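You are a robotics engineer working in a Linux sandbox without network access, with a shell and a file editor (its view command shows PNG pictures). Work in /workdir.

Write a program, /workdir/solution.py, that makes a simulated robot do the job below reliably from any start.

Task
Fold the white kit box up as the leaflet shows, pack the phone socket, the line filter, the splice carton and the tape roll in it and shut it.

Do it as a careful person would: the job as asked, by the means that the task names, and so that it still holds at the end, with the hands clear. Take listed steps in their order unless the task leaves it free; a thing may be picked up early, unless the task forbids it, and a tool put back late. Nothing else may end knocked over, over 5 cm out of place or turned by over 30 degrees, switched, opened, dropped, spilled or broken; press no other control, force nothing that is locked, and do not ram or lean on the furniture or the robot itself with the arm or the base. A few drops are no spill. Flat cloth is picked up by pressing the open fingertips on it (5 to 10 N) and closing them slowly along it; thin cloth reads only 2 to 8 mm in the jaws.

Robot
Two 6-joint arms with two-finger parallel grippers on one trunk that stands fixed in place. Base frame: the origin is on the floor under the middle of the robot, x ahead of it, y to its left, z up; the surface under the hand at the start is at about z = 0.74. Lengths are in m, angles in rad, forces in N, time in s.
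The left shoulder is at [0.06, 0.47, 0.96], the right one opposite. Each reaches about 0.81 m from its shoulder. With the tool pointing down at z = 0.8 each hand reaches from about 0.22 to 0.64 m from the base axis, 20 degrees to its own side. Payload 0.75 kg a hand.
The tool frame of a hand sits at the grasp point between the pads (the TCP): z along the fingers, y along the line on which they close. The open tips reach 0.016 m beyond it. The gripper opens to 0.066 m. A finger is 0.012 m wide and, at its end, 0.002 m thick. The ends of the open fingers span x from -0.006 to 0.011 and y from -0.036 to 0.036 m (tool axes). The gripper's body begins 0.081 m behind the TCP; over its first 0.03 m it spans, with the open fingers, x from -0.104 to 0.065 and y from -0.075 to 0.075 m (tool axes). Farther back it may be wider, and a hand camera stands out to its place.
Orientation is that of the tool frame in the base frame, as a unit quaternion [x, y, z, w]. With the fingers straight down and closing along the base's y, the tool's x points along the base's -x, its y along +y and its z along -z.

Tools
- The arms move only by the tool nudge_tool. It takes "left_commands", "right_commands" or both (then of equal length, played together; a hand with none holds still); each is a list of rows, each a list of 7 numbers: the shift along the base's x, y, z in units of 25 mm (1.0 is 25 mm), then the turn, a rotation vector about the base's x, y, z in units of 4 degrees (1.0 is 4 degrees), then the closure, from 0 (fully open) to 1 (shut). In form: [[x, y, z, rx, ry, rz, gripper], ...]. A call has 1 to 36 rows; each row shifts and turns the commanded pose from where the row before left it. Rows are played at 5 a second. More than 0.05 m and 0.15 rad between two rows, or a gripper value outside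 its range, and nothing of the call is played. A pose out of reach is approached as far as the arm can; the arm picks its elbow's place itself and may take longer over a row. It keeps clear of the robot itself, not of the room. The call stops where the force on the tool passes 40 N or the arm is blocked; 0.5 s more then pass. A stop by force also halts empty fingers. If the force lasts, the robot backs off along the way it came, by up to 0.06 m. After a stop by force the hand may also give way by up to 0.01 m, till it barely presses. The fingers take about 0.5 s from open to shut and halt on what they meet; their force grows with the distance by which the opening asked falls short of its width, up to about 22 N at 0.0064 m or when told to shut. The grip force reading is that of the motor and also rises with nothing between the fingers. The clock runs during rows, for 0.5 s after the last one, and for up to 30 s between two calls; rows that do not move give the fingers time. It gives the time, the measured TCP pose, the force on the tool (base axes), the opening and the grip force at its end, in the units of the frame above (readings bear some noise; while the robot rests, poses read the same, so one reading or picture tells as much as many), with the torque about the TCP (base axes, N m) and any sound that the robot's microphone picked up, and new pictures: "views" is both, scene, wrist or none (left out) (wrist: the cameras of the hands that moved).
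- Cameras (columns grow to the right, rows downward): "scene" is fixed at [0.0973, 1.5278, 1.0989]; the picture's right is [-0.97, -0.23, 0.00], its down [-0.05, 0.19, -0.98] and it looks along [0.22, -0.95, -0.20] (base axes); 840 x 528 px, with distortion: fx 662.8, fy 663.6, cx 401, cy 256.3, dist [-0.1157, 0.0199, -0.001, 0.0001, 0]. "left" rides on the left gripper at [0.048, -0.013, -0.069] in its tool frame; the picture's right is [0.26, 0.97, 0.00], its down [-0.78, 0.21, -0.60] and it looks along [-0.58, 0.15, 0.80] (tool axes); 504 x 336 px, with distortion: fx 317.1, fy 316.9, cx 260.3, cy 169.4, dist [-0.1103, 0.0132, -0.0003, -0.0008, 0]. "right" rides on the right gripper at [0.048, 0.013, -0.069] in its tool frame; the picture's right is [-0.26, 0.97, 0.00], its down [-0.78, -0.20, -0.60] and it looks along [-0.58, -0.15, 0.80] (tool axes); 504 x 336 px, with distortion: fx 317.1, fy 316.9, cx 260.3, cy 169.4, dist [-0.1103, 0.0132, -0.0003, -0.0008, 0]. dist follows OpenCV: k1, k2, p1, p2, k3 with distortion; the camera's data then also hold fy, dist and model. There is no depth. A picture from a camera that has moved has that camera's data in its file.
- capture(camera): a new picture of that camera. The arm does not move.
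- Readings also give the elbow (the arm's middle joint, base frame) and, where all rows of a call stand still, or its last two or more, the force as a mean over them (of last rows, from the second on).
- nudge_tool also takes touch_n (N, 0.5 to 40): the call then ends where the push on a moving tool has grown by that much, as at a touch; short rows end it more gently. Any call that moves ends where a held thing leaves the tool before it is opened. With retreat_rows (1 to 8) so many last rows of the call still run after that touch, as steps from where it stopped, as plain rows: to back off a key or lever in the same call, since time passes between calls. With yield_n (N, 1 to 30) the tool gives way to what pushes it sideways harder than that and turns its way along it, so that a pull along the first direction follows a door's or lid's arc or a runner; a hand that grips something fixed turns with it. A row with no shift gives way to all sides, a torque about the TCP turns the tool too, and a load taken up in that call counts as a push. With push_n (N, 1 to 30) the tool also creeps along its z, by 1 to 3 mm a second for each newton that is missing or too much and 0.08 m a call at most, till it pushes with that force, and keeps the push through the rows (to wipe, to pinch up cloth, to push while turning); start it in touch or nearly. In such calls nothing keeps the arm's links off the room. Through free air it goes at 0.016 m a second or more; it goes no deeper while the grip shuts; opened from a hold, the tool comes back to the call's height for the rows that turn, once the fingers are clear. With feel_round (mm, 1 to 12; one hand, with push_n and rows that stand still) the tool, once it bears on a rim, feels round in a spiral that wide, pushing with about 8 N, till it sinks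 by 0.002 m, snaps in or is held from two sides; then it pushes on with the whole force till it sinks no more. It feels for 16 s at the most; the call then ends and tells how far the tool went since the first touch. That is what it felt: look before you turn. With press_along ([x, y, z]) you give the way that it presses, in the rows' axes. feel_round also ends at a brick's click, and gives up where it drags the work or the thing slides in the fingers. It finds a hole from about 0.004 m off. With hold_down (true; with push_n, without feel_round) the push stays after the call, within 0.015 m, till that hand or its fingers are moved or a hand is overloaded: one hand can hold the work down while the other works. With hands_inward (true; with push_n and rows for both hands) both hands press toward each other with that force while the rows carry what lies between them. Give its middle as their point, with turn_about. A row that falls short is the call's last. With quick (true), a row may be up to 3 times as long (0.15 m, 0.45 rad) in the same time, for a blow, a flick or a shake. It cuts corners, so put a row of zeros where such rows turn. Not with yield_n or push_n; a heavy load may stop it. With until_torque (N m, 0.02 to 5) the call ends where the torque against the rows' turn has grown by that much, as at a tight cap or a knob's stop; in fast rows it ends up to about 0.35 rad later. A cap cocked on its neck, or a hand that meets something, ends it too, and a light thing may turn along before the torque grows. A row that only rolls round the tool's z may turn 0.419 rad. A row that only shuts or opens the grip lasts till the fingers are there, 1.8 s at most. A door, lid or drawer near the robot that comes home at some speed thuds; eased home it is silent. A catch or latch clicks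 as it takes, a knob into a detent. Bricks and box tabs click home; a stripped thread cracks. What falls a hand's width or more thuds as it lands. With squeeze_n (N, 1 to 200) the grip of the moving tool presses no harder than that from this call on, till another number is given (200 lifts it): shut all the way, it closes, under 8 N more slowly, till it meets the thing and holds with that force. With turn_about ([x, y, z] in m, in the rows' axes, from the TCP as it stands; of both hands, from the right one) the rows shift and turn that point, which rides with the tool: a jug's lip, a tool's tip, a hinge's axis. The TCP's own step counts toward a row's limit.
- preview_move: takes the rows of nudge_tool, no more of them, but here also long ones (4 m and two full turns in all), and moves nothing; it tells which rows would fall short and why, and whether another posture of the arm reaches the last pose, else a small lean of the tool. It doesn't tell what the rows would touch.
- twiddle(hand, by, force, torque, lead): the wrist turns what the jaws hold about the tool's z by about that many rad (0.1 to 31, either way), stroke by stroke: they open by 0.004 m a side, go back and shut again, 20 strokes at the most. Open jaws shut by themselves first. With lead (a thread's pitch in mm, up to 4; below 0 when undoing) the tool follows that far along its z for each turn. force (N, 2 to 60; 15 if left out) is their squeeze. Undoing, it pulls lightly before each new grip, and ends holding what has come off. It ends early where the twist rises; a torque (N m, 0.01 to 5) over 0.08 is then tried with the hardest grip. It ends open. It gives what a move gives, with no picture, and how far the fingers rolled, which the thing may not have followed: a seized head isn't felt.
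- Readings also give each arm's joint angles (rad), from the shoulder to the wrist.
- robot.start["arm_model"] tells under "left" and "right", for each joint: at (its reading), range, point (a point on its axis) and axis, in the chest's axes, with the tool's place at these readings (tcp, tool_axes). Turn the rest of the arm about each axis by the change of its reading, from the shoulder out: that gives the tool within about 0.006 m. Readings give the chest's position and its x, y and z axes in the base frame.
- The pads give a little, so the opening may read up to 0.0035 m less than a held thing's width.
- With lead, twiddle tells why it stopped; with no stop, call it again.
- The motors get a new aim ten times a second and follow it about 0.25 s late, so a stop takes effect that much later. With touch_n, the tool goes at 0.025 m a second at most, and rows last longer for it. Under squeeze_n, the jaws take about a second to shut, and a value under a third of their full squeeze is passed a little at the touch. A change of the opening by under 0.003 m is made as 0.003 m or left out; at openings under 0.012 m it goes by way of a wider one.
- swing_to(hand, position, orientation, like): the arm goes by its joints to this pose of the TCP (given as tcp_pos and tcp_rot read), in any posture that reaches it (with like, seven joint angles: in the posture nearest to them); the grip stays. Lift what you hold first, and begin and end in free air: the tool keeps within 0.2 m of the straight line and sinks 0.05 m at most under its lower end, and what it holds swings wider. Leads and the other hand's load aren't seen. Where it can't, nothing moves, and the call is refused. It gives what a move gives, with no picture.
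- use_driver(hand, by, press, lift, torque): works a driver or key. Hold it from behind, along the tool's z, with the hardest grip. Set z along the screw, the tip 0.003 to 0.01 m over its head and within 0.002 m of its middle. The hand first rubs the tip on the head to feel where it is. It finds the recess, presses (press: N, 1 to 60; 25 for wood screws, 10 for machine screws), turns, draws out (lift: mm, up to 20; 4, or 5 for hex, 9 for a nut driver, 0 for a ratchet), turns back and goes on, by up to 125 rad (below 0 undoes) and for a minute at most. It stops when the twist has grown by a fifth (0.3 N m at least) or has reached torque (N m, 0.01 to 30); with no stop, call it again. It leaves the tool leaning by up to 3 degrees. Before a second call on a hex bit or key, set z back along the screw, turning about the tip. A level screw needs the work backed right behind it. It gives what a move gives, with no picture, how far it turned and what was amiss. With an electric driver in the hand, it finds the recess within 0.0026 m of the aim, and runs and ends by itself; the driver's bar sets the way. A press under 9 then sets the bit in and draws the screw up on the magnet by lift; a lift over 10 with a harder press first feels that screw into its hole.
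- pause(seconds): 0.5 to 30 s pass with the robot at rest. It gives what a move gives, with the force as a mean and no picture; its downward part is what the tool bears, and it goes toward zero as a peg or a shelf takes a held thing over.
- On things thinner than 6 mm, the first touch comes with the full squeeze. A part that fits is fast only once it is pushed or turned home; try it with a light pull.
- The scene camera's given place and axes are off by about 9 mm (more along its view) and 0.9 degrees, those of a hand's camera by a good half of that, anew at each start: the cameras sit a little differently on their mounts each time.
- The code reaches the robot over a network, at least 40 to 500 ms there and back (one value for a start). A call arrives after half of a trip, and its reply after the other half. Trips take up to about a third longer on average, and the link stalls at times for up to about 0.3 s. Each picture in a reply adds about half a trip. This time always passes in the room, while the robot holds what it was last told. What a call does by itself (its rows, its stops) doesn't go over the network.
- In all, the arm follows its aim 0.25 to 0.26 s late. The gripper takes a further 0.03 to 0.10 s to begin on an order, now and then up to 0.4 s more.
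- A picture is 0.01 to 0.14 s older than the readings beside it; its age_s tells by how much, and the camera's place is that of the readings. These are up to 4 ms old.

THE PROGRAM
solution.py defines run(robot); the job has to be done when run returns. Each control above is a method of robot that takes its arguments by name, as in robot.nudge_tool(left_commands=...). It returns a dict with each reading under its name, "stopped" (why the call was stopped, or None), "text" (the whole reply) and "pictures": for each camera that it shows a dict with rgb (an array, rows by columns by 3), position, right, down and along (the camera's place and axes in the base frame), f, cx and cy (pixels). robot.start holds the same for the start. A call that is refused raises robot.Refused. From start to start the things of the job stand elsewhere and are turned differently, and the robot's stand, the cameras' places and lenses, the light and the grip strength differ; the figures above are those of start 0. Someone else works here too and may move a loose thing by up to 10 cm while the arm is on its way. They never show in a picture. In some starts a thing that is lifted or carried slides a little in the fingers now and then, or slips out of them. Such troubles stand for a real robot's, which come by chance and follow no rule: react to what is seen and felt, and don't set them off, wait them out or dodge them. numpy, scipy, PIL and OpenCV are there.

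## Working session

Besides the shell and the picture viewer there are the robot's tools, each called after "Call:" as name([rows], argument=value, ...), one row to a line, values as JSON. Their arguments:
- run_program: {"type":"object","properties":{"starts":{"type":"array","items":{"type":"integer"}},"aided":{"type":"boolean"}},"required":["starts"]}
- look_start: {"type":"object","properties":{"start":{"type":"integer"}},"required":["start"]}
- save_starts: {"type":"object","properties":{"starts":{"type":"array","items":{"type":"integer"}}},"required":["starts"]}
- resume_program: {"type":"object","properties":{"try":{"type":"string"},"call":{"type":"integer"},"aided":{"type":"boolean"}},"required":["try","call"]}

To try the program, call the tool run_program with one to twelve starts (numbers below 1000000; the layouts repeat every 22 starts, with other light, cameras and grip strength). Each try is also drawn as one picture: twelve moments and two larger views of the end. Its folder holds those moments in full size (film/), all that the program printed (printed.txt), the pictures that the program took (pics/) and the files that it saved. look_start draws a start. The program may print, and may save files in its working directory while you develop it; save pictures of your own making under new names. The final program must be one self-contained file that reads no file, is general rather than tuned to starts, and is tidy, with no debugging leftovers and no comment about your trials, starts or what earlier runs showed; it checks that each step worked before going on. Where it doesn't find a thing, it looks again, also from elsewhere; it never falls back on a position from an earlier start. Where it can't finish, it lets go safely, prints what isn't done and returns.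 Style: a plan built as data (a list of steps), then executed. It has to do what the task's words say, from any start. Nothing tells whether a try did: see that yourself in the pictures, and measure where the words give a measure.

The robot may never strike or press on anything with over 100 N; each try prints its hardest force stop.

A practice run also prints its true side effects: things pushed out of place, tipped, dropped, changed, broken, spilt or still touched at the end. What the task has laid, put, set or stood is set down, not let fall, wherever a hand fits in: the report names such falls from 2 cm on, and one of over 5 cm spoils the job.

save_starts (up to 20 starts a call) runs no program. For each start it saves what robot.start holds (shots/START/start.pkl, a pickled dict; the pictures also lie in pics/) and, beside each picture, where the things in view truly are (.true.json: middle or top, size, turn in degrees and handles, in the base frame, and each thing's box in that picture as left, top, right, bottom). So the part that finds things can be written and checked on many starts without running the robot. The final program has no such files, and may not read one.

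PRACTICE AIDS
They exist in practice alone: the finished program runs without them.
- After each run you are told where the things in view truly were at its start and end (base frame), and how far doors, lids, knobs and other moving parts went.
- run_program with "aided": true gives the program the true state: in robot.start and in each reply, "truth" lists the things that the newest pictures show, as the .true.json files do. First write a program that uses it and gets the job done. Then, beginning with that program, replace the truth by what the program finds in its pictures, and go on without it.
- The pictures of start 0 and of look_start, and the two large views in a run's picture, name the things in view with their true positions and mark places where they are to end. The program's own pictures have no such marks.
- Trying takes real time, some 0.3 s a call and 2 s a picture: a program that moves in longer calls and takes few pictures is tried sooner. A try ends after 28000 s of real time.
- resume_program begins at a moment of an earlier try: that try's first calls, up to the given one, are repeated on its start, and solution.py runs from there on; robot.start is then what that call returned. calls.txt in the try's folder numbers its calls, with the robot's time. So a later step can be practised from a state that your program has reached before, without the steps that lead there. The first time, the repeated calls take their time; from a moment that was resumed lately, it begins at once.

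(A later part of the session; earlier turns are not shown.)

```bash
cd /workdir; cat src/a_motion.py
```

```text
"""Fold the white kit box, pack the four things in it and shut it.

Lengths are in mm and forces in N. Fold angles are in degrees, joint angles in rad.
"""
import re
from collections import namedtuple
from contextlib import contextmanager, suppress
from functools import partial
from itertools import islice, product

import cv2
import numpy as np
from scipy.optimize import least_squares
from scipy.spatial.transform import Rotation


class Trouble(Exception):
    """A step cannot go on as planned."""


# ---------------------------------------------------------------- geometry

EX, EY, EZ = np.eye(3)
inv, norm = np.linalg.inv, np.linalg.norm


def sind(a):
    return np.sin(np.radians(a))


def cosd(a):
    return np.cos(np.radians(a))


def unit(v):
    return np.asarray(v, float) / norm(v)


def expr(v):
    return cv2.Rodrigues(np.array(v, float))[0]


def logr(R):
    return Rotation.from_matrix(R).as_rotvec()


def turn(axis, degrees):
    return expr(np.asarray(axis) * np.radians(degrees))


def pose(p=(0, 0, 0), R=np.eye(3)):
    T = np.eye(4)
    T[:3, :3], T[:3, 3] = R, p
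    return T


def twist(x):
    """The pose given by a shift and a rotation vector."""
    return pose(x[:3], expr(x[3:]))


def carry(T, points):
    return np.asarray(points, float) @ T[:3, :3].T + T[:3, 3]


def heading(T):
    return np.degrees(np.arctan2(T[1, 0], T[0, 0]))


def tool_axes(fingers, closing):
    z = unit(fingers)
    y = unit(closing - z * (closing @ z))
    return np.array([np.cross(y, z), y, z]).T


# ---------------------------------------------------------------- the arms

SIDE = {"left": 1, "right": -1}
UPPER_ARM, FOREARM, HAND = np.array([59.55, 0, 300]), 300, 200
SHOULDER = np.array([60, 470, 960])
LIMITS = np.array([[-3.05, 3.05], [-1.815, 1.22], [.3, 3.1], [-3.05, 3.05], [-1.83, 2.19], [-3.05, 3.05]])
SAG = np.array([0, 2.9, 2.9, 8, 8, 0]) * 1e-6                # rad per N mm of the links' weight
FRICTION = np.array([4, 4.5, 6, 3, 3, 5]) * 1e-3             # rad by which a moving joint trails
GEAR_FRICTION = np.array([0, 1.15, .9, 0, 0, 0]) * 1e-6      # and more of that per N mm of load
COMPLIANCE = np.array([10.5, 3.8, 4.4, 13, 27, 50]) * 1e-6      # rad per N mm of load
TIP = np.array([3.2, 0, 15.3])                        # between the fingertips, tool axes
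TIP_THICKNESS, TIP_WIDTH, OPEN = 2.16, 9.7, 66
RECESS = .1                                           # slope at which a finger's inner face recedes from its tip
FULL_SQUEEZE = 200
DOWN = np.diag([-1., 1, -1])

# A waypoint: tool pose, opening, force on the work, number of rows. None keeps what was.
Via = namedtuple("Via", "pose width force rows", defaults=(None,) * 4)


def placed(tips, R):
    """The tool pose with these axes that has the fingertips at this point."""
    return pose(np.asarray(tips, float) - R @ TIP, R)


def leaning(closing, roll=0, pitch=0):
    """Axes of a tool that points down and closes along this direction, rolled about x and then pitched about y."""
    closing = unit(closing)
    return tool_axes(closing * sind(roll) - EZ * cosd(roll), closing * cosd(roll) + EZ * sind(roll)) @ turn(EY, pitch)


def flipped(R):
    """The same grasp with the fingers changed over."""
    return R * [-1, -1, 1]


def clear_of_body(T):
    """Whether a hand at the height of the bench keeps off the robot's own body."""
    return carry(T, [TIP, -EZ * 130])[:, 0].min() - OPEN / 2 * abs(T[0, 1]) > 234


def about_y(a):
    c, s = np.cos(a), np.sin(a)
    return np.array([[c, 0, s], [0, 1, 0], [-s, 0, c]])


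def about_z(a):
    c, s = np.cos(a), np.sin(a)
    return np.array([[c, -s, 0], [s, c, 0], [0, 0, 1]])


class Arm:
    """One arm's kinematics, their calibration, and the offsets that make the soft joints track."""

    def __init__(self, name, reading):
        self.name, self.side = name, SIDE[name]
        self.shoulder = SHOULDER * [1, self.side, 1]
        self.offsets, self.base, self.tool = np.zeros(6), np.eye(4), np.eye(4)
        self.read(reading)
        self.resync()
        self.width = self.opening

    def links(self, q):
        s = self.side
        R0 = about_z(-s * q[0])
        R1 = R0 @ about_y(q[1])
        R2 = R1 @ about_y(q[2])
        R3 = R2 @ about_z(-s * q[3])
        R4 = R3 @ about_y(q[4])
        R5 = R4 @ about_z(-s * q[5])
        elbow = self.shoulder + R1 @ UPPER_ARM
        wrist = elbow + R2[:, 2] * FOREARM
        points = np.array([self.shoulder, self.shoulder, elbow, wrist, wrist, wrist])
        axes = np.array([-s * EZ, R0[:, 1], R1[:, 1], -s * R2[:, 2], R3[:, 1], -s * R4[:, 2]])
        return pose(wrist + R5[:, 2] * HAND, R5), points, axes

    def forward(self, q):
        return self.links(q)[0]

    def inverse(self, T, near=None):
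        s, upper = self.side, norm(UPPER_ARM)
        w = T[:3, 3] - T[:3, 2] * HAND - self.shoulder
        c = (w @ w - upper ** 2 - FOREARM ** 2) / (2 * upper * FOREARM)
        if abs(c) > 1:
            return None
        bend, crank = np.arccos(c), np.arctan2(UPPER_ARM[0], UPPER_ARM[2])
        q0 = -s * np.arctan2(w[1], w[0])
        q1 = np.arctan2(norm(w[:2]), w[2]) - np.arctan2(FOREARM * np.sin(bend), upper + FOREARM * c) - crank
        q2 = bend + crank
        M = (about_z(-s * q0) @ about_y(q1 + q2)).T @ T[:3, :3]
        a, b, g = np.arctan2(M[1, 2], M[0, 2]), np.arccos(np.clip(M[2, 2], -1, 1)), np.arctan2(M[2, 1], -M[2, 0])
        plain = np.array([q0, q1, q2, -s * a, b, -s * g])
        if near is None:
            return plain
        both = [plain, np.array([q0, q1, q2, -s * (a + np.pi), -b, -s * (g + np.pi)])]
        for q in both:
            q[[3, 5]] += 2 * np.pi * np.round((near - q)[[3, 5]] / (2 * np.pi))
        return min(both, key=lambda q: np.abs(q - near).sum())

    def weight(self, q):
        T, points, axes = self.links(q)
        masses = [(.9, points[1:3].mean(0), 2), (.7, points[2:4].mean(0), 3), (.9, points[3] + T[:3, :3] @ [10, 0, 90], 6)]
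        torque = np.zeros(6)
        for kg, at, joints in masses:
            torque[:joints] += (np.cross(axes, at - points) @ (-9.81 * kg * EZ))[:joints]
        return torque

    def miss(self):
        """How far the fingertips are from where they are meant to be."""
        return carry(self.true_pose(), TIP) - carry(self.true_pose(self.aim), TIP)

    def read(self, reading):
        value = lambda key: np.array(reading[f"{self.name}_{key}"], float)
        self.reported = pose(value("tcp_pos") * 1000, Rotation.from_quat(value("tcp_rot")).as_matrix())
        coarse = np.delete(value("joint angles"), 2)
        fine = self.inverse(self.reported, coarse)
        self.q = fine if fine is not None and np.abs(fine - coarse).max() < .01 else coarse
        self.opening, self.squeeze, self.felt = float(value("opening")) * 1000, float(value("gripper_force")), value("force")

    def resync(self):
        """After a stop the robot holds the arm where it is; the commanded pose is then only roughly known."""
        self.command, self.aim, self.adrift = self.forward(self.q - SAG * self.weight(self.q)), self.q.copy(), True
        self.drift, self.bias, self.force = np.zeros(6), np.zeros(6), np.zeros(3)

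    def true_pose(self, q=None):
        return self.base @ self.forward((self.q if q is None else q) + self.offsets) @ self.tool

    def joints_for(self, T, near=None):
        q = self.inverse(inv(self.base) @ T @ inv(self.tool), None if near is None else near + self.offsets)
        return None if q is None else q - self.offsets

    def solve(self, T, near=None):
        q = self.joints_for(T, near)
        if q is None or (q < LIMITS[:, 0] + .03).any() or (q > LIMITS[:, 1] - .03).any():
            raise Trouble(f"the {self.name} hand does not reach {np.round(T[:3, 3])}")
        return q

    def room(self, poses):
        """The smallest margin to a joint's limit or a straight wrist along these poses."""
        q, margin = None, 9
        for T in poses:
            q = self.joints_for(T, q)
            if q is None:
                return -9
            margin = min(margin, (q - LIMITS[:, 0]).min(), (LIMITS[:, 1] - q).min(), abs(q[4]) - .1)
        return margin

    def easiest(self, ways, poses_of):
        """Of several ways to make a stroke, the one that leaves most room. Earlier ones are preferred."""
        def merit(numbered):
            poses = poses_of(numbered[1])
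            room = self.room(poses)
            spin = abs(self.joints_for(poses[0])[5]) if room > 0 else 0
            return min(room, .28) - .004 * numbered[0] - .01 * spin
        return max(enumerate(ways), key=merit)[1]

    def row(self, q, width, force, next_q):
        """One row of nudge_tool, led by the sag, the friction and the wanted force."""
        T, points, axes = self.links(q)
        torque = np.cross(axes, carry(T, TIP) - points) @ force
        step, pressing = q - self.aim, np.sign(torque) * (np.abs(torque) > 1000)
        self.drift = np.clip(self.drift + step / np.where(pressing, .003, .001), -1, 1)
        yielding = (step * pressing < -1e-4) & ((next_q - q) * pressing < 1e-4)
        self.drift = np.where((pressing != 0) & ~yielding, pressing, self.drift)
        before, weight = self.command, self.weight(q)
        friction = (FRICTION + GEAR_FRICTION * np.abs(weight - torque)) * self.drift
        self.command = self.forward(np.clip(q - SAG * weight + friction + self.bias + COMPLIANCE * torque, *LIMITS.T))
        self.aim, self.width, self.force = q, width, force
        shift = (self.command - before)[:3, 3] / 25
        spin = np.degrees(logr(self.command[:3, :3] @ before[:3, :3].T)) / 4
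        return [*map(float, shift), *map(float, spin), float(np.clip(1 - width / OPEN, 0, 1))]

    def path(self, vias, step=20, spin=.1):
        """Rows (joints, opening, force) that take the fingertips along straight lines."""
        q, width, force, rows = self.aim, self.width, self.force, []
        for via in vias:
            via = via if isinstance(via, Via) else Via(via)
            A = self.true_pose(q)
            B = A if via.pose is None else via.pose
            width1 = width if via.width is None else via.width
            force1 = force if via.force is None else np.asarray(via.force, float)
            a, b, v = carry(A, TIP), carry(B, TIP), logr(B[:3, :3] @ A[:3, :3].T)
            n = via.rows or int(max(1, np.ceil(norm(b - a) / step), np.ceil(norm(v) / spin)))
            t = 0
            while t < 1 - 1e-6:
                dt = min(1 / n, 1 - t)
                while True:
                    R = expr(v * (t + dt)) @ A[:3, :3]
                    q1 = self.solve(pose(a + (b - a) * (t + dt) - R @ TIP, R), q)
                    if np.abs(q1 - q).max() < .18 or dt < .02 / n:
                        break
                    dt *= .7
                t, q = t + dt, q1
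                rows.append((q, width + (width1 - width) * t, force + (force1 - force) * t))
            width, force = width1, force1
        return rows

    def joint_path(self, q, width, rise):
        """Rows that go to these joint angles through free air. rise tells how far a pose on the way has to be raised."""
        n = int(np.abs((q - self.aim) * [1, 1, 1, .7, .7, .6]).max() / .06) + 1
        straight = np.linspace(self.aim, q, n + 1)
        rises = [rise(self.true_pose(u)) for u in straight]
        ahead, qs = [self.lifted(u, max(rises[max(k - 1, 0):k + 2])) for k, u in enumerate(straight)] + [q], [self.aim]
        while ahead:
            A, B = self.forward(qs[-1]), self.forward(ahead[0])
            if norm(logr(A[:3, :3] @ B[:3, :3].T)) > .115 or norm((A - B)[:3, 3]) > 32:
                ahead.insert(0, (qs[-1] + ahead[0]) / 2)
            elif np.abs(ahead[0] - qs[-1]).max() > 1e-4:
                qs.append(ahead.pop(0))
            else:
                del ahead[0]
        return [(u, w, np.zeros(3)) for u, w in zip(qs[1:] or [q], np.linspace(self.width, width, max(len(qs), 2))[1:])]

    def lifted(self, q, height):
        """The joint angles that raise the tool by this height, or as much of it as the arm can."""
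        for part in np.arange(height, 1, -15):
            up = self.joints_for(pose(EZ * part) @ self.true_pose(q), q)
            if up is not None and np.abs(up - q).max() < .6 and (np.clip(up, *(LIMITS + [.03, -.03]).T) == up).all():
                return up
        return q


class Rig:
    """Plays paths on the robot and keeps the arms' readings."""

    def __init__(self, robot, obstacles):
        self.robot, self.reply, self.clicks, self.obstacles = robot, robot.start, 0, obstacles
        self.arms = {name: Arm(name, robot.start) for name in SIDE}
        self.left, self.right = self.arms["left"], self.arms["right"]

    def call(self, control, **arguments):
        try:
            self.note(getattr(self.robot, control)(**arguments))
        except self.robot.Refused as refusal:
            for arm in self.arms.values():
                arm.resync()
            raise Trouble(f"a move was refused: {refusal}") from refusal

    def note(self, reply):
        self.reply, self.clicks = reply, self.clicks + "".join(re.findall("heard:.*", reply["text"])).count("click")
        for arm in self.arms.values():
            arm.read(reply)

    def send(self, rows, **options):
        """Send each arm's rows; returns whether all were played. A row that is met with a slight lean ends a call, but is no hindrance."""
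        while all(rows.values()):
            self.call("nudge_tool", **{f"{arm.name}_commands": hand for arm, hand in rows.items()}, **options)
            short = re.search(r"\(row (\d+):.*short by ([\d.]+) m and ([\d.]+) rad", self.reply["text"])
            if self.reply["stopped"] or not short or float(short[2]) > .002 or float(short[3]) > .06:
                return not self.reply["stopped"] and "out of reach" not in self.reply["text"]
            for arm in rows:
                rows[arm], arm.adrift = rows[arm][int(short[1]):], True
        return True

    def play(self, paths, may_stop=False, **options):
        """Play rows for one arm or both. Returns whether they ran to their end."""
        n = max(map(len, paths.values())) + 2 * ("views" in options)
        paths = {arm: rows + rows[-1:] * (n + 1 - len(rows)) for arm, rows in paths.items()}
        i = 0
        while i < n:
            chunk = range(i, min(i + 36, n))
            rows = {arm: [arm.row(*p[k], p[k + 1][0]) for k in chunk] for arm, p in paths.items()}
            extra = {key: value for key, value in options.items() if key != "views" or chunk.stop == n}
            if any(norm(r[:3]) > 1.95 or norm(r[3:6]) > 2.1 for hand in rows.values() for r in hand):
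                extra["quick"] = True
            i = chunk.stop
            if not self.send(rows, **extra):
                for arm in self.arms.values():
                    if arm not in paths and arm.force.any():
                        paths[arm] = [(arm.aim, arm.width, arm.force)] * (n + 1)
                    arm.resync()
                slipped = re.search(r"stopped in row (\d+).*held thing left", self.reply["text"])
                if may_stop:
                    return False
                if not slipped:
                    raise Trouble(f"a move was stopped: {self.reply['stopped'] or 'out of reach'}")
                i = min(chunk.start + int(slipped[1]), n - 1)
        return True

    def move(self, arm, *vias, step=20, spin=.1, **options):
        return self.play({arm: arm.path(vias, step, spin)}, **options)

    def travel(self, arm, T, width=None, **options):
        """Go to a pose by the joints, no lower than its two ends and over all that is in the way."""
        if arm.adrift:
            self.swing(arm, arm.true_pose(), arm.q)
        floor = min(carry(T, TIP)[2], carry(arm.true_pose(arm.aim), TIP)[2])
        arm.bias, clearance = np.zeros(6), self.obstacles()
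        rise = lambda U: max(floor - carry(U, TIP)[2], 12 - clearance(U))
        return self.play({arm: arm.joint_path(arm.solve(T), arm.width if width is None else width, rise)}, **options)

    def swing(self, arm, T, near=None):
        """Go to a pose in the robot's own way; afterwards the commanded pose is known exactly."""
        q = arm.solve(T, near)
        C = arm.forward(q)
        self.call("swing_to", hand=arm.name, position=list(C[:3, 3] / 1000), like=list(np.insert(q, 2, 0)),
                  orientation=list(Rotation.from_matrix(C[:3, :3]).as_quat()))
        arm.resync()
        arm.command, arm.adrift = C, False

    def settle(self, arm, within=1.0, tries=2):
        """Take out what is left of the fingertips' error at the end of a move."""
        for _ in range(tries):
            if norm(arm.miss()) < within:
                return
            error = arm.aim - arm.q
            large = np.abs(error) > .0012
            arm.bias += np.where(large & (np.sign(error) * arm.drift > .9), .9 * error, 0)
            arm.drift = np.where(large, np.sign(error), arm.drift)
            self.play({arm: [(arm.aim, arm.width, arm.force)] * 2})
```

```bash
cd /workdir; cat src/e_fold.py
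```

```text
# ---------------------------------------------------------------- folding

def in_reach(job):
    """Whether the box lies where both hands reach it; if not, it is slid back there."""
    return bring_to(job, FOLDING_PLACE, ROUGHLY)


def holding_floor(job, x=0):
    return holding(job, job.left, [x, 65, .5], 35, 16)


def holding_front_wall(job):
    return holding(job, job.right, [0, -90.5, 52], 45, 17, 56)


def fold_ear(job, arm, side, end):
    """One finger sweeps the ear round. A back ear is then pressed against its side wall, so that it stays in."""
    rig, frame, ear = job.rig, job.box.frame, f"{side} {end} ear"
    s, e, height = -SIDE[side], (1 if end == "back" else -1), 30
    slant = height / np.tan(np.radians(job.box.angles[f"{side} side"]))

    def at(R, inward, beyond, width, up=0):
        tips = [s * (91 + slant - inward + width / 2), e * (92.1 + beyond), height + up]
        return Via(frame @ placed(tips, R), width)
    splay = 30 * np.tan(np.radians(max(0, -job.box.angles[ear])))
    sweep = [(-24 - splay, 26, 8), (8, 32, 40), (26, 22, 52), (36, 2, 52), (36, -16, 52), (30, -28, 46)]
    ways = [(22, 8), (32, 8), (40, 8), (42, 12), (48, 16)]
    hand = lambda lean, roll: leaning(arm.side * EX, roll * s * arm.side, -lean)
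    lean, roll = arm.easiest(ways, lambda way: [at(hand(*way), *point).pose for point in sweep])
    R, gap = hand(lean, roll), 7 + .35 * roll
    rig.travel(arm, at(R, *sweep[0], 60).pose, 8, squeeze_n=FULL_SQUEEZE)
    job.touch(ear, between=(-40, 104))
    rig.move(arm, at(R, *sweep[0]), Via())
    rig.move(arm, *[at(R, *point) for point in sweep[1:]], step=9)
    if end == "back":
        rig.move(arm, at(R, slant + gap - 2, -28, gap)._replace(rows=6), Via(rows=2), at(R, *sweep[-1])._replace(rows=4))
    rig.move(arm, at(R, 36, -10, 52), at(R, 36, 22, 52), at(R, 36, 22, 52, 60), step=14)
    job.assume({ear: 90, f"{side} side": 91} if end == "back" else {ear: 70})


def front_ear_in(job, side):
    """The left hand holds the floor so near the side wall that one finger keeps the wall from tipping inward."""
    if job.angle(f"{side} front ear") > 55:
        return True
    if not in_reach(job):
        return False
    wall_top = 91 + 52 * cosd(min(job.angle(f"{side} side") + 1, 86))
    with holding_floor(job, (46 - wall_top) * SIDE[side]) as arm:
        fold_ear(job, arm, side, "front")


def back_ears_in(job):
    sides = [side for side in ("right", "left") if job.angle(f"{side} back ear") < 80]
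    if not sides:
        return True
    if not in_reach(job):
        return False
    with holding_front_wall(job) as arm:
        for side in sides:
            fold_ear(job, arm, side, "back")


def across_front(job, arm, x, path):
    """Waypoints in front of the box from (roll, opening, y, z of the outer fingertip), with the hand turned as suits the arm."""
    def vias(way):
        result = []
        for roll, width, y, z in path:
            R = leaning(EY, roll, way[0] * np.interp(roll, [10, 42], [1, 0]))
            tips = np.array([x, y, z]) + R[:, 1] * width / 2
            result.append(Via(job.box.frame @ placed(tips, flipped(R) if way[1] else R), width))
        return result
    ways = [(pitch, flip) for pitch in (0, -12, -16, -20, -28) for flip in (False, True)]
    return vias(arm.easiest(ways, lambda way: [via.pose for via in vias(way)]))


def scoop(job, arm, path):
    """Slide a finger under the inner wall's raised edge, then follow this path there and back."""
    rig = job.rig
    above, before, *stroke = across_front(job, arm, 0, [(36, 34, -213, 70), (36, 34, -213, 4.4), (36, 34, -213, 2.4),
                                                        (36, 34, -192, 2.4), (36, 34, -183, 11), *path, (36, 60, -215, 50)])
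    rig.travel(arm, above.pose, above.width, squeeze_n=FULL_SQUEEZE)
    job.touch("front wall", "wall top", between=(-4, 86))
    rig.move(arm, before, Via())
    rig.settle(arm)
    rig.move(arm, *stroke[:3], step=6)
    rig.move(arm, *stroke[3:-3], Via(), step=9)
    rig.move(arm, *stroke[-3:])


def front_wall_up(job):
    if job.angle("front wall") > 14:
        return True
    if crease(job, "inner wall", 5, 0) and in_reach(job):
        with holding_floor(job) as arm:
            scoop(job, arm, [(36, 50, -165, 24), (36, 62, -145, 48), (36, 66, -123, 62), (36, 66, -145, 50), (36, 66, -185, 46)])
            job.assume({"front wall": 26})


def inner_wall_creased(job):
    """With the front wall pinned down, the inner wall is bent over. Pushed near its foot, it bends at the first of its two creases."""
    if job.angle("wall top") > 45:
        return True
    if not in_reach(job):
        return False
    with holding(job, job.left, [0, -113, .5], 50, 18, 8) as arm:
        scoop(job, arm, [(44, 44, -170, 8), (46, 46, -158, 10), (46, 46, -152, 17), (46, 44, -145, 24), (47, 40, -136, 28),
                         (48, 36, -127, 26), (44, 50, -160, 34), (40, 60, -200, 42)])
        job.assume({"front wall": 9, "wall top": 60})


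def roll_inner_wall(job, arm):
    """The outer finger raises the front wall and backs it; the inner one rocks the inner wall over the ears and down.

    The ears stand proud till the sides are upright, so in every other rock the inner finger bears on the wall's top.
    """
    move = partial(job.rig.move, arm, step=7, spin=.07)
    stages = dict(
        above=[(45, 66, -205, 45)],
        under=[(45, 66, -175, 12), (45, 66, -158, 3.5), (45, 66, -138, 3.5), (45, 66, -132, 12),
               (46, 66, -128, 27), (52, 66, -119, 36), (58, 66, -106, 39)],
        upright=[(60, 66, -92, 41)],
        narrow=[(60, 46, -92, 41)],
        level=[(40, 45, -93, 41), (26, 41, -94, 40), (12, 35, -95.5, 40)],
        bear=[(58, 30, -94, 41), (54, 19, -95, 40), (48, 17, -95, 39), (30, 24, -95.5, 39), (12, 35, -95.5, 40)],
        ease=[(30, 42, -96, 40), (58, 48, -96, 40), (58, 66, -97, 40), (58, 66, -105, 39)],
        down=[(10, 33, -96, 33), (8, 26, -96, 24), (4, 23, -96, 13), (0, 22, -97, 7)])
    vias = iter(across_front(job, arm, -10, sum(stages.values(), [])))
    stages = {name: [next(vias) for _ in path] for name, path in stages.items()}
    stages["bear"] = [via._replace(force=-EZ * force, rows=5) for via, force in zip(stages["bear"], (0, 0, 11, 3, 0))]
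    stages["bear"].insert(3, Via(rows=2))
    job.rig.travel(arm, stages["above"][0].pose, OPEN, squeeze_n=FULL_SQUEEZE)
    job.assume({"front wall": 50, "wall top": 75})
    for name in ("left side", "right side", "left front ear", "right front ear"):
        job.touch(name, between=(68, 92))
        job.assume({name: 80})
    for rock in range(6):
        for name in ("ease" if rock else "under", "upright", "narrow", "bear" if rock % 2 else "level"):
            move(*stages[name], Via())
        if rock and arm.miss()[2] < 7.5:
            break
    move(*stages["down"][:2], Via())
    if arm.miss()[2] > 22:
        raise Trouble("the inner wall sits on the ears")
    move(*stages["down"][2:], Via())


def click_tabs(job, arm, low):
    """Pinch the double wall shut at its foot, ease the grip so that the tabs drop into their slots, and press them home from above."""
    rig, inward = job.rig, job.box.frame[:3, 1]
    for squeeze in (6, 9, 12):
        rig.move(arm, Via(low, 0, rows=5), Via(rows=3), squeeze_n=FULL_SQUEEZE)
        wall = carry(arm.true_pose(), TIP) - carry(low, TIP)
        rig.move(arm, Via(width=5.4, rows=2), Via(force=-EZ * 10, rows=2), Via(rows=4))
        rig.move(arm, Via(width=11, force=EZ * 0, rows=4), Via(rows=1))
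        rig.move(arm, Via(width=0, rows=3), Via(rows=4), Via(force=-EZ * 12, rows=2), Via(rows=3), squeeze_n=squeeze)
        shut = arm.opening < 7.2
        rig.move(arm, Via(width=12, rows=4), Via(force=EZ * 0, rows=1))
        if shut:
            break
    above = pose(inward * (wall @ inward) + EZ * 62) @ low
    rig.move(arm, Via(width=24, rows=2), above, squeeze_n=FULL_SQUEEZE)
    for offset in (3.2, 4.7, 1.7):
        if rig.clicks < 2:
            T = pose(inward * offset - EZ * 15) @ above
            rig.move(arm, Via(width=2, rows=3), pose(EZ * 7) @ T, Via())
            rig.settle(arm, .8)
            rig.move(arm, Via(T, rows=1), Via(force=-EZ * 21, rows=5), Via(rows=3), may_stop=True)
            rig.move(arm, Via(force=EZ * 0, rows=2), above)


def inner_wall_rolled(job):
    if job.rig.clicks >= 2:
        job.unsure = {}
        job.assume({**ROLLED, "left side": 89.5, "right side": 89.5})
        return True
    if in_reach(job):
        with holding_floor(job) as arm:
            job.touch("front wall", "wall top", between=(-4, 180))
            if job.box.angles["front wall"] < 80:
                roll_inner_wall(job, arm)
            else:
                above, astride = across_front(job, arm, -10, [(0, 34, -109, 80), (0, 34, -107, 7)])
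                job.rig.travel(arm, above.pose, above.width, squeeze_n=FULL_SQUEEZE)
                job.rig.move(arm, astride, Via())
            click_tabs(job, arm, placed(carry(job.box.frame, [-10, -92.5, 7]), arm.true_pose(arm.aim)[:3, :3]))


def lid_rise(box):
    """The angle at which the lid's far end stands over the back wall's foot."""
    return box.angles["back wall"] + .78 * box.angles["lid"]


def touch_lid(job):
    job.touch("back wall", between=(-2, 70))
    job.touch("lid", between=(-20, 30))


def back_wall_up(job):
    """Pinch a wing and take the lid up till the back wall stands. Let go, the wall stays a little raised."""
    if job.angle("back wall") > 12 and lid_rise(job.box) > 8:
        return True
    if not in_reach(job):
        return False
    rig, box = job.rig, job.box
    with holding_front_wall(job) as arm:
        def at(wall, lid, up=0):
            T = box.but(angles={"back wall": wall, "lid": lid}).placements()["lid"]
            lean = np.interp(wall + lid, [0, 14, 92], [28, 20, -48])
            return placed(carry(T, [-87.5, 212, 26 + up]), box.frame[:3, :3] @ pitched(arm, lean))
        resting = box.angles["back wall"], box.angles["lid"]
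        rig.travel(arm, at(*resting, 70), 40, squeeze_n=FULL_SQUEEZE)
        touch_lid(job)
        rig.move(arm, at(*resting), Via(), Via(width=12, rows=3))
        rig.move(arm, Via(width=0, rows=3), Via(rows=5), squeeze_n=4)
        rising = [at(wall, np.interp(wall, [0, 20, 90], [0, 6, 10])) for wall in range(14, 85, 10)]
        rig.move(arm, *rising, Via(), step=14)
        rig.move(arm, *rising[:0:-1], at(24, 0), Via(), step=14)
        rig.move(arm, Via(width=40, rows=3), at(24, 0, 65), squeeze_n=FULL_SQUEEZE)
        job.assume({"back wall": 19})


def lid_still_up(job):
    touch_lid(job)
    return back_wall_up(job)


def on_outside(box, panel, along, lid, flap=0):
    """A point on the lid's or the flap's outer face (box axes) when the back wall stands, and the face's inward normal."""
    T = inv(box.frame) @ box.but(angles={"back wall": 90, "lid": lid, "lid flap": flap}).placements()[panel]
    return carry(T, [0, PANELS[panel].hinge + along, -CARD]), T[:3, 2]


def lid_shut(job):
    """The left hand raises the lid, lowers it with one finger and backs the box with the other. The right tucks the flap in."""
    if job.angle("back wall", "lid") > 150 and job.box.points()[:, 2].max() < CARD_TOP + 59:
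        return True
    if not (back_wall_up(job) and in_reach(job)):
        return False
    rig, box, arm, helper = job.rig, job.box, job.left, job.right
    rest, R = min(lid_rise(box), 70), pitched(helper, 45)
    arc = lambda radius, angle: ([0, 94.6 + radius * cosd(angle), max(radius * sind(angle), 6)], 48, 4)
    on_lid = lambda along, lid, roll, width: (on_outside(box, "lid", along, lid)[0], roll, width)
    backing = lambda dy, dz=0: box.frame @ corner([0, -96.1 + dy, 38 + dz], R, -1)

    def hooked(lid):
        point = on_outside(box, "lid", 62, lid)[0]
        return point, np.degrees(np.arctan2(point[2] - 43, 96.2 - point[1])), np.hypot(point[2] - 43, 96.2 - point[1]) - 1

    def behind(way, point, roll, width):
        hand = leaning(-EY, roll, way[0])
        tips = np.array(point) - hand[:, 1] * (width / 2 + 1) + EZ * abs(sind(way[0])) * TIP_WIDTH / 2
        return Via(box.frame @ placed(tips, flipped(hand) if way[1] else hand), min(width, OPEN))

    def on_flap(along, lid, flap):
        point, normal = on_outside(box, "lid flap", along, lid, flap)
        return box.frame @ corner(point, R, np.clip(10 * R[:, 0] @ normal, -1, 1))
    raising = [arc(300, rest + 12), arc(275, rest - 8), arc(215, rest - 7),
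               *[arc(np.interp(a, [20, 84], [208, 188]), a) for a in np.linspace(rest, 85, 8)],
               ([0, 104, 88], 48, 10), ([0, 96, 60], 48, 20)]
    lowering = [on_lid(8, 4, 48, 24), on_lid(24, 17, 48, 40), on_lid(28, 32, 46, 54), on_lid(34, 46, 44, 64),
                on_lid(48, 54, 42, 66), hooked(61), hooked(70)]
    ways = [(pitch, flip) for pitch in (0, 12, -12, 20, -20) for flip in (False, True)]
    way = arm.easiest(ways, lambda way: [behind(way, *point).pose for point in raising + lowering + [hooked(92)]])
    rig.travel(arm, behind(way, *raising[0]).pose, 4, squeeze_n=FULL_SQUEEZE)
    rig.travel(helper, backing(-25, 60), 56, squeeze_n=FULL_SQUEEZE)
    job.touch("back wall", "lid")
    rig.move(helper, backing(-15), backing(0), Via())
    rig.move(arm, *[behind(way, *point) for point in raising[1:-2]])
    rig.move(arm, *[behind(way, *point) for point in raising[-2:]], step=14)
    rig.move(arm, *[behind(way, *point) for point in lowering], Via(), step=7)
    if norm(arm.miss()) > 15:
        raise Trouble("a wing sits on its side wall")
    rig.settle(arm)
    inward = box.frame[:3, 1] * 2
    rig.move(helper, backing(-38, 10), backing(-40, 70), on_flap(31, 70, 42), on_flap(31, 70, 55))
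    pushing = [Via(on_flap(30, 70, angle), force=inward, rows=2) for angle in (70, 85, 100, 115)]
    rig.play({helper: helper.path(pushing + [Via(rows=2)]), arm: arm.path([Via(force=-inward, rows=4)])})
    rig.play({arm: arm.path([behind(way, *hooked(81))._replace(rows=6), Via(rows=2)]),
              helper: helper.path([Via(on_flap(24, 78, 110), rows=6)])})
    T = helper.true_pose(helper.aim)
    rig.play({helper: helper.path([Via(pose([0, -15, 6]) @ T, force=EZ * 0, rows=2), pose([0, -80, 60]) @ T]),
              arm: arm.path([Via(force=EZ * 0, rows=2)])})
    rig.move(arm, behind(way, *hooked(91))._replace(rows=5), Via(force=-EZ * 4, rows=2), Via(rows=3))
    T = arm.true_pose(arm.aim)
    rig.move(arm, Via(pose([0, 6, 5]) @ T, force=EZ * 0, rows=2), pose([0, 12, 120]) @ T)
    job.assume({"back wall": 89, "lid": 92, "lid flap": 88})
```

```bash
cd /workdir; cat src/c_setup.py src/g_plan.py
```

```text
# ---------------------------------------------------------------- keeping track

# Where to look for the things, in this order (base frame).
LOOKOUTS = [(420, -90), (560, -130), (420, -240), (560, 30), (320, 20), (600, -270), (660, -100), (600, 220), (300, 220), (420, 300),
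            (600, 450), (420, 660), (400, 780)]
CLEARLY, FAINTLY = .55, .38    # the scores from which a thing counts as seen, and as seen for want of better
INSIDE = 82                    # how far from the floor's middle a thing may reach, clear of the wings and the flap


def cells(points):
    """The indices of the grid's cells under these points."""
    index = np.round((np.asarray(points)[..., :2] - GRID[0, 0, :2]) / 3).astype(int)
    return tuple(np.clip(index, 0, np.array(GRID.shape[:2]) - 1).T)


def heights_of(points):
    """How high these points stand over the bench in and beside each cell of the grid."""
    heights = np.zeros(GRID.shape[:2], np.float32)
    np.maximum.at(heights, cells(points), points[:, 2] - BENCH)
    return cv2.dilate(heights, square(3))


def distance_from(mask):
    return 3 * cv2.distanceTransform(np.uint8(~mask), cv2.DIST_L2, 5)


def hand_points(width):
    """Points on the fingers and just ahead of the camera and the gripper's body, in tool axes."""
    fingers = [(x, s * (width / 2 + y), TIP[2] - d) for s in (1, -1) for d in range(0, 72, 4)
               for x in (-1.6 - .37 * d, TIP[0], 8.1 + .2 * d) for y in (RECESS * d, TIP_THICKNESS + .44 * d)]
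    camera = [(x, y, -60) for x in (35, 50, 65) for y in range(-30, 31, 10)]
    return np.array(fingers + camera + [(x, y, -75) for x in range(-104, 66, 13) for y in range(-75, 76, 15)], float)


def headroom(heights, points):
    return (points[:, 2] - BENCH - heights[cells(points)]).min()


class Job:
    """The robot, its cameras, and what is known of the box, the things and the bench."""

    def __init__(self, robot):
        self.rig = Rig(robot, self.obstacles)
        self.left, self.right = self.rig.left, self.rig.right
        self.cameras = {arm: Camera(self.rig, arm) for arm in (self.left, self.right)}
        self.box, self.stirred, self.unsure = None, False, {}
        self.items, self.lost, self.bench_end = {}, {}, np.inf
        self.bare, self.searched = np.zeros((2, *GRID.shape[:2]), bool)
        self.attempt, self.troubles = 0, 0

    def other(self, arm):
        return self.right if arm is self.left else self.left

    def calibrated(self):
        return [arm for arm, camera in self.cameras.items() if camera.hidden is not None]

    def heights(self, without=None):
        return heights_of(np.concatenate([self.box.points()] + [item.points() for name, item in self.items.items() if name != without]))

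    def obstacles(self):
        """A function that tells how far a hand at some pose keeps over the box and the things."""
        heights, hand = cv2.dilate(self.heights(), square(11)) if self.box else np.zeros(GRID.shape[:2]), hand_points(OPEN)
        return lambda T: headroom(heights, carry(T, hand))

    def park(self, arm):
        T = placed([300, 400 * arm.side, 1000], DOWN)
        if arm.adrift or norm((arm.true_pose(arm.aim) - T)[:3, 3]) > 40:
            self.rig.travel(arm, T, squeeze_n=FULL_SQUEEZE)

    def withdraw(self):
        """Ease off, let go, and take both hands up and away."""
        self.stirred = True
        for arm in (self.right, self.left):
            T = arm.true_pose()
            if arm.adrift:
                arm.width = arm.opening
            if carry(T, TIP)[2] < BENCH + 170:
                back = T @ pose(-EZ * 70)
                for via in (Via(T, min(arm.opening + 12 * (arm.squeeze > 3), OPEN), EZ * 0, 3), back, pose(EZ * 60) @ back):
                    with suppress(Trouble):
                        self.rig.move(arm, via, may_stop=True, squeeze_n=FULL_SQUEEZE)
        for arm in (self.right, self.left):
            with suppress(Trouble):
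                self.park(arm)

    def touch(self, *panels, between=(-4, 104)):
        """Note that the box and these panels are about to move."""
        self.stirred = True
        self.unsure.update(dict.fromkeys(panels, between))

    def assume(self, angles):
        self.box = self.box.but(angles=angles)

    def picture_from(self, arm, T):
        self.park(self.other(arm))
        self.rig.travel(arm, T, OPEN, views="wrist", squeeze_n=FULL_SQUEEZE)
        picture = self.cameras[arm].take()
        self.bare |= bare_bench(picture)
        return picture

    def view(self, arm, point, extent, distance, cost, tried=()):
        """A picture of the surroundings of a point, from the pose that costs least with the way to it."""
        camera, floor = self.cameras[arm], max(self.box.points()[:, 2].max(), BENCH + 60) + 60
        options = []
        for further in (0, 80, 160):
            options = options or camera.viewpoints(pose(point), (extent, extent), np.add([-40, 40], distance + further), floor, 50)
        if not options:
            raise Trouble(f"the {arm.name} camera has no view of {np.round(point)}")
        way = lambda q, start: np.abs((q - start) * [1, 1, 1, .7, .7, .6]).max()
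        q = min(options, key=lambda q: cost(camera.pose_at(q)) + .25 * way(q, arm.aim) + sum(way(q, other) < .45 for other in tried))
        return self.picture_from(arm, arm.true_pose(q))

    def view_box(self, boxes, pictures, distance):
        """One more picture of the box, the one that adds most to these, whichever of the boxes is true."""
        freedoms, last = [Freedom(box, self.unsure) for box in boxes], self.cameras[self.left].last
        known = [sum(free.promise(picture) for picture in pictures) for free in freedoms]
        cost = lambda T: np.mean([free.doubts(had + free.promise(last, T)).sum() for free, had in zip(freedoms, known)])
        placements = boxes[0].placements()
        middles = [carry(placements[name], FACES[name].mean(0)) for name in self.unsure if distance < 400]
        point = np.mean(middles * 2 + [carry(boxes[0].frame, EY * 30)], 0)
        return self.view(self.left, point, 70, distance, cost, [picture.q for picture in pictures])

    def look(self):
        """Find the box and the panels that were touched since the last look, from as many sides as it takes."""
        pictures, boxes, distance = [], [self.box], 290
        for round_ in range(7 * self.stirred):
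            pictures = pictures[-2:] + [self.view_box(boxes, pictures[-2:], distance)]
            standing = {name: (angle - 9, angle + 9) for name, angle in self.box.angles.items() if angle > 30 and name not in ROLLED}
            fit = locate_box(pictures, self.box, {**standing, **self.unsure} if round_ > 2 else self.unsure)
            surprising = any(abs(fit.box.angles[name] - self.box.angles[name]) > 25 for name in self.unsure)
            if fit.share > .86 - .04 * round_ and fit.doubt < 1.1 + .4 * round_ and (round_ or not surprising):
                self.box, self.unsure, self.stirred = fit.box, {}, False
                return
            distance = 290 if fit.share > .6 else 420
            if fit.share > .6:
                self.box = Box(fit.box.x, fit.box.y, fit.box.yaw, self.box.angles)
            boxes = [self.box] + [fit.box] * int(fit.share > .6)
        if self.stirred:
            raise Trouble("the box is not to be made out")

    def angle(self, *panels):
        """How far these panels are folded in all, after a new look if one is due."""
        self.look()
        return sum(self.box.angles[name] for name in panels)

    def note_item(self, picture, name, least=CLEARLY):
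        item, score = find_item(picture, name, self.items.get(name))
        if score > least:
            self.items[name], self.bench_end = item, min(self.bench_end, item.y)
            self.lost.pop(name, None)
            self.bare |= distance_from(heights_of(item.points()) > 0) < 10
        return score > least

    def survey(self, x, y):
        """Look down at this part of the bench with the nearer camera and note the things there."""
        point = np.array([x, y, BENCH])
        arm = min(self.calibrated(), key=lambda arm: norm(arm.shoulder - point))
        picture = self.view(arm, point, 20, 330, lambda T: 3 * T[2, 2])
        for name in [name for name in SIZES if name not in self.items]:
            self.note_item(picture, name)
        pixels = picture.project(GRID + EZ * BENCH)
        self.searched |= distance_from(~picture.shows(pixels) | (sample(picture.fingers, pixels) > 0)) > 30
        return picture

    def lose(self, name, point):
        """Note that a thing is no longer known to be anywhere, but may be near this point."""
        self.items.pop(name, None)
        self.lost[name] = point[:2]

    def doubt(self, place):
        """Note that something stands at this place, which may be any of the things near it."""
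        self.bare &= heights_of(place.points()) == 0
        for name, item in list(self.items.items()):
            if np.hypot(item.x - place.x, item.y - place.y) < 170:
                self.lose(name, item.frame[:3, 3])

    def packed(self, name, within=95):
        return name in self.items and (np.abs(carry(inv(self.box.frame), self.items[name].points())[:, :2]) < within).all()

    def shift_box(self, box):
        """Note that the box has gone to this place, and with it what is packed."""
        for name in filter(self.packed, SIZES):
            T = box.frame @ inv(self.box.frame) @ self.items[name].frame
            self.items[name] = Item(name, *T[:2, 3], heading(T))
        self.box = box

    def find(self, name):
        """The thing where it was last seen or put; if that isn't known, look for it all over the bench."""
        near = [self.lost[name] + offset for offset in ([0, 0], [50, -50], [-40, 50])] if name in self.lost else []
        best = (FAINTLY, None)
        for x, y in near + LOOKOUTS + [(self.box.x, self.box.y)]:
            if name in self.items:
                break
            with suppress(Trouble):
                picture = self.survey(x, y)
                if name not in self.items:
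                    best = max(best, (find_item(picture, name)[1], picture), key=lambda pair: pair[0])
        if best[1] and name not in self.items:
            self.note_item(best[1], name, FAINTLY)
        if name not in self.items:
            raise Trouble(f"the {name} is not to be seen")
        return self.items[name]


def find_blank(job):
    """Look down from high up, and from other places if need be, till the blank's outline fits."""
    camera = job.cameras[job.left]
    for x, y, distance in [(420, 230, 470), (420, 120, 430), (420, 350, 430), (470, 230, 400)]:
        T = camera.aim([x, y, CARD_TOP], distance, turn(EY, 12) @ turn(EZ, -15) @ DOWN)
        job.rig.travel(job.left, T, OPEN, views="wrist")
        picture = camera.take()
        guesses = [search_box([picture], Box(x, y - 60, yaw), 204, 20, 12) for yaw in (-40, 0, 40, 80)]
        box = max(guesses, key=lambda guess: guess[1])[0]
        if camera.add_view(picture, box, 24):
            return camera.adjust(box, True)
    raise Trouble("the blank is not to be seen")


def calibrate(job, hand, views):
    """Calibrate an arm and its camera on the blank. The left one finds the blank and so sets the frame for both."""
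    rig, arm = job.rig, job.rig.arms[hand]
    camera, sets_frame = job.cameras[arm], arm is job.left
    camera.forget()
    if not sets_frame:
        job.look()
    job.park(job.other(arm))
    box = find_blank(job) if sets_frame else job.box
    for q in camera.plan_views(box, views):
        rig.travel(arm, arm.true_pose(q), OPEN, views="wrist")
        if camera.add_view(camera.take(), box, 60 if len(camera.views) < 4 else 18):
            box = camera.adjust(box, sets_frame)
    if len(camera.views) < views * .6:
        raise Trouble(f"the {hand} camera saw the blank too seldom")
    camera.find_fingers()
    box = camera.adjust(box, sets_frame)
    job.box = box = camera.align(box, placed([290, 200, CARD_TOP], leaning(EX))) if sets_frame else box
    for picture, _, _ in camera.views:
        picture.pose = camera.pose_at(picture.q)
        job.bare |= bare_bench(picture)
    camera.views.clear()
    job.bare |= heights_of(box.points()) > 0
    job.touch()
    job.look()
    return norm((job.box.frame - box.frame)[:3, 3]) < 5


# ---------------------------------------------------------------- the plan

# A step's function checks whether its goal is reached and returns True if so; else it makes one attempt.
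Step = namedtuple("Step", "goal work arguments attempts", defaults=((), 5))

PLAN = [
    Step("blank found and left hand calibrated", calibrate, ("left", 13), 3),
    Step("way clear for the blank", make_room, (), 14),
    Step("left side up", crease, ("left side", 62, 146, None), 24),
    Step("blank in the middle", bring_to, (CREASING_PLACE,)),
    Step("right hand calibrated", calibrate, ("right", 8), 3),
    Step("things found", all_found, (), 2),
    Step("room to fold", make_room, (), 14),
    Step("right side up", crease, ("right side", 75, 152), 24),
    Step("left side upright", crease, ("left side", 75, 152), 8),
    Step("left wing up", crease, ("left lid wing", 90.5, 178), 24),
    Step("right wing up", crease, ("right lid wing", 90.5, 175), 24),
    Step("flap up", crease, ("lid flap", 63, 129), 24),
    Step("inner wall's edge raised", crease, ("inner wall", 6.5, 0), 20),
    Step("box in both hands' reach", bring_to, (FOLDING_PLACE,)),
    Step("right front ear in", front_ear_in, ("right",)),
    Step("left front ear in", front_ear_in, ("left",)),
    Step("front wall up", front_wall_up, (), 12),
    Step("inner wall creased", inner_wall_creased),
    Step("inner wall rolled and its tabs home", inner_wall_rolled, (), 8),
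    Step("back ears in", back_ears_in),
    Step("back wall and lid up", back_wall_up),
    *[Step(f"{name} packed", pack, (name,), 14) for name in SIZES],
    Step("all four seen in the box", all_packed, (), 8),
    Step("lid still up", lid_still_up),
    Step("lid shut", lid_shut, (), 7),
]


def reach(job, step):
    """Work at a step till its own check finds it done. Returns whether it did."""
    job.troubles = 0
    for job.attempt in range(step.attempts):
        try:
            if step.work(job, *step.arguments):
                return True
        except Trouble as trouble:
            print(f"{step.goal}: {trouble}")
            job.troubles += 1
            job.withdraw()
    return False


def run(robot):
    job = Job(robot)
    steps = list(PLAN)
    while steps and reach(job, steps[0]):
        steps.pop(0)
    job.withdraw()
    print("Not done: " + "; ".join(step.goal for step in steps) if steps else "The box is folded, packed and shut.")
```

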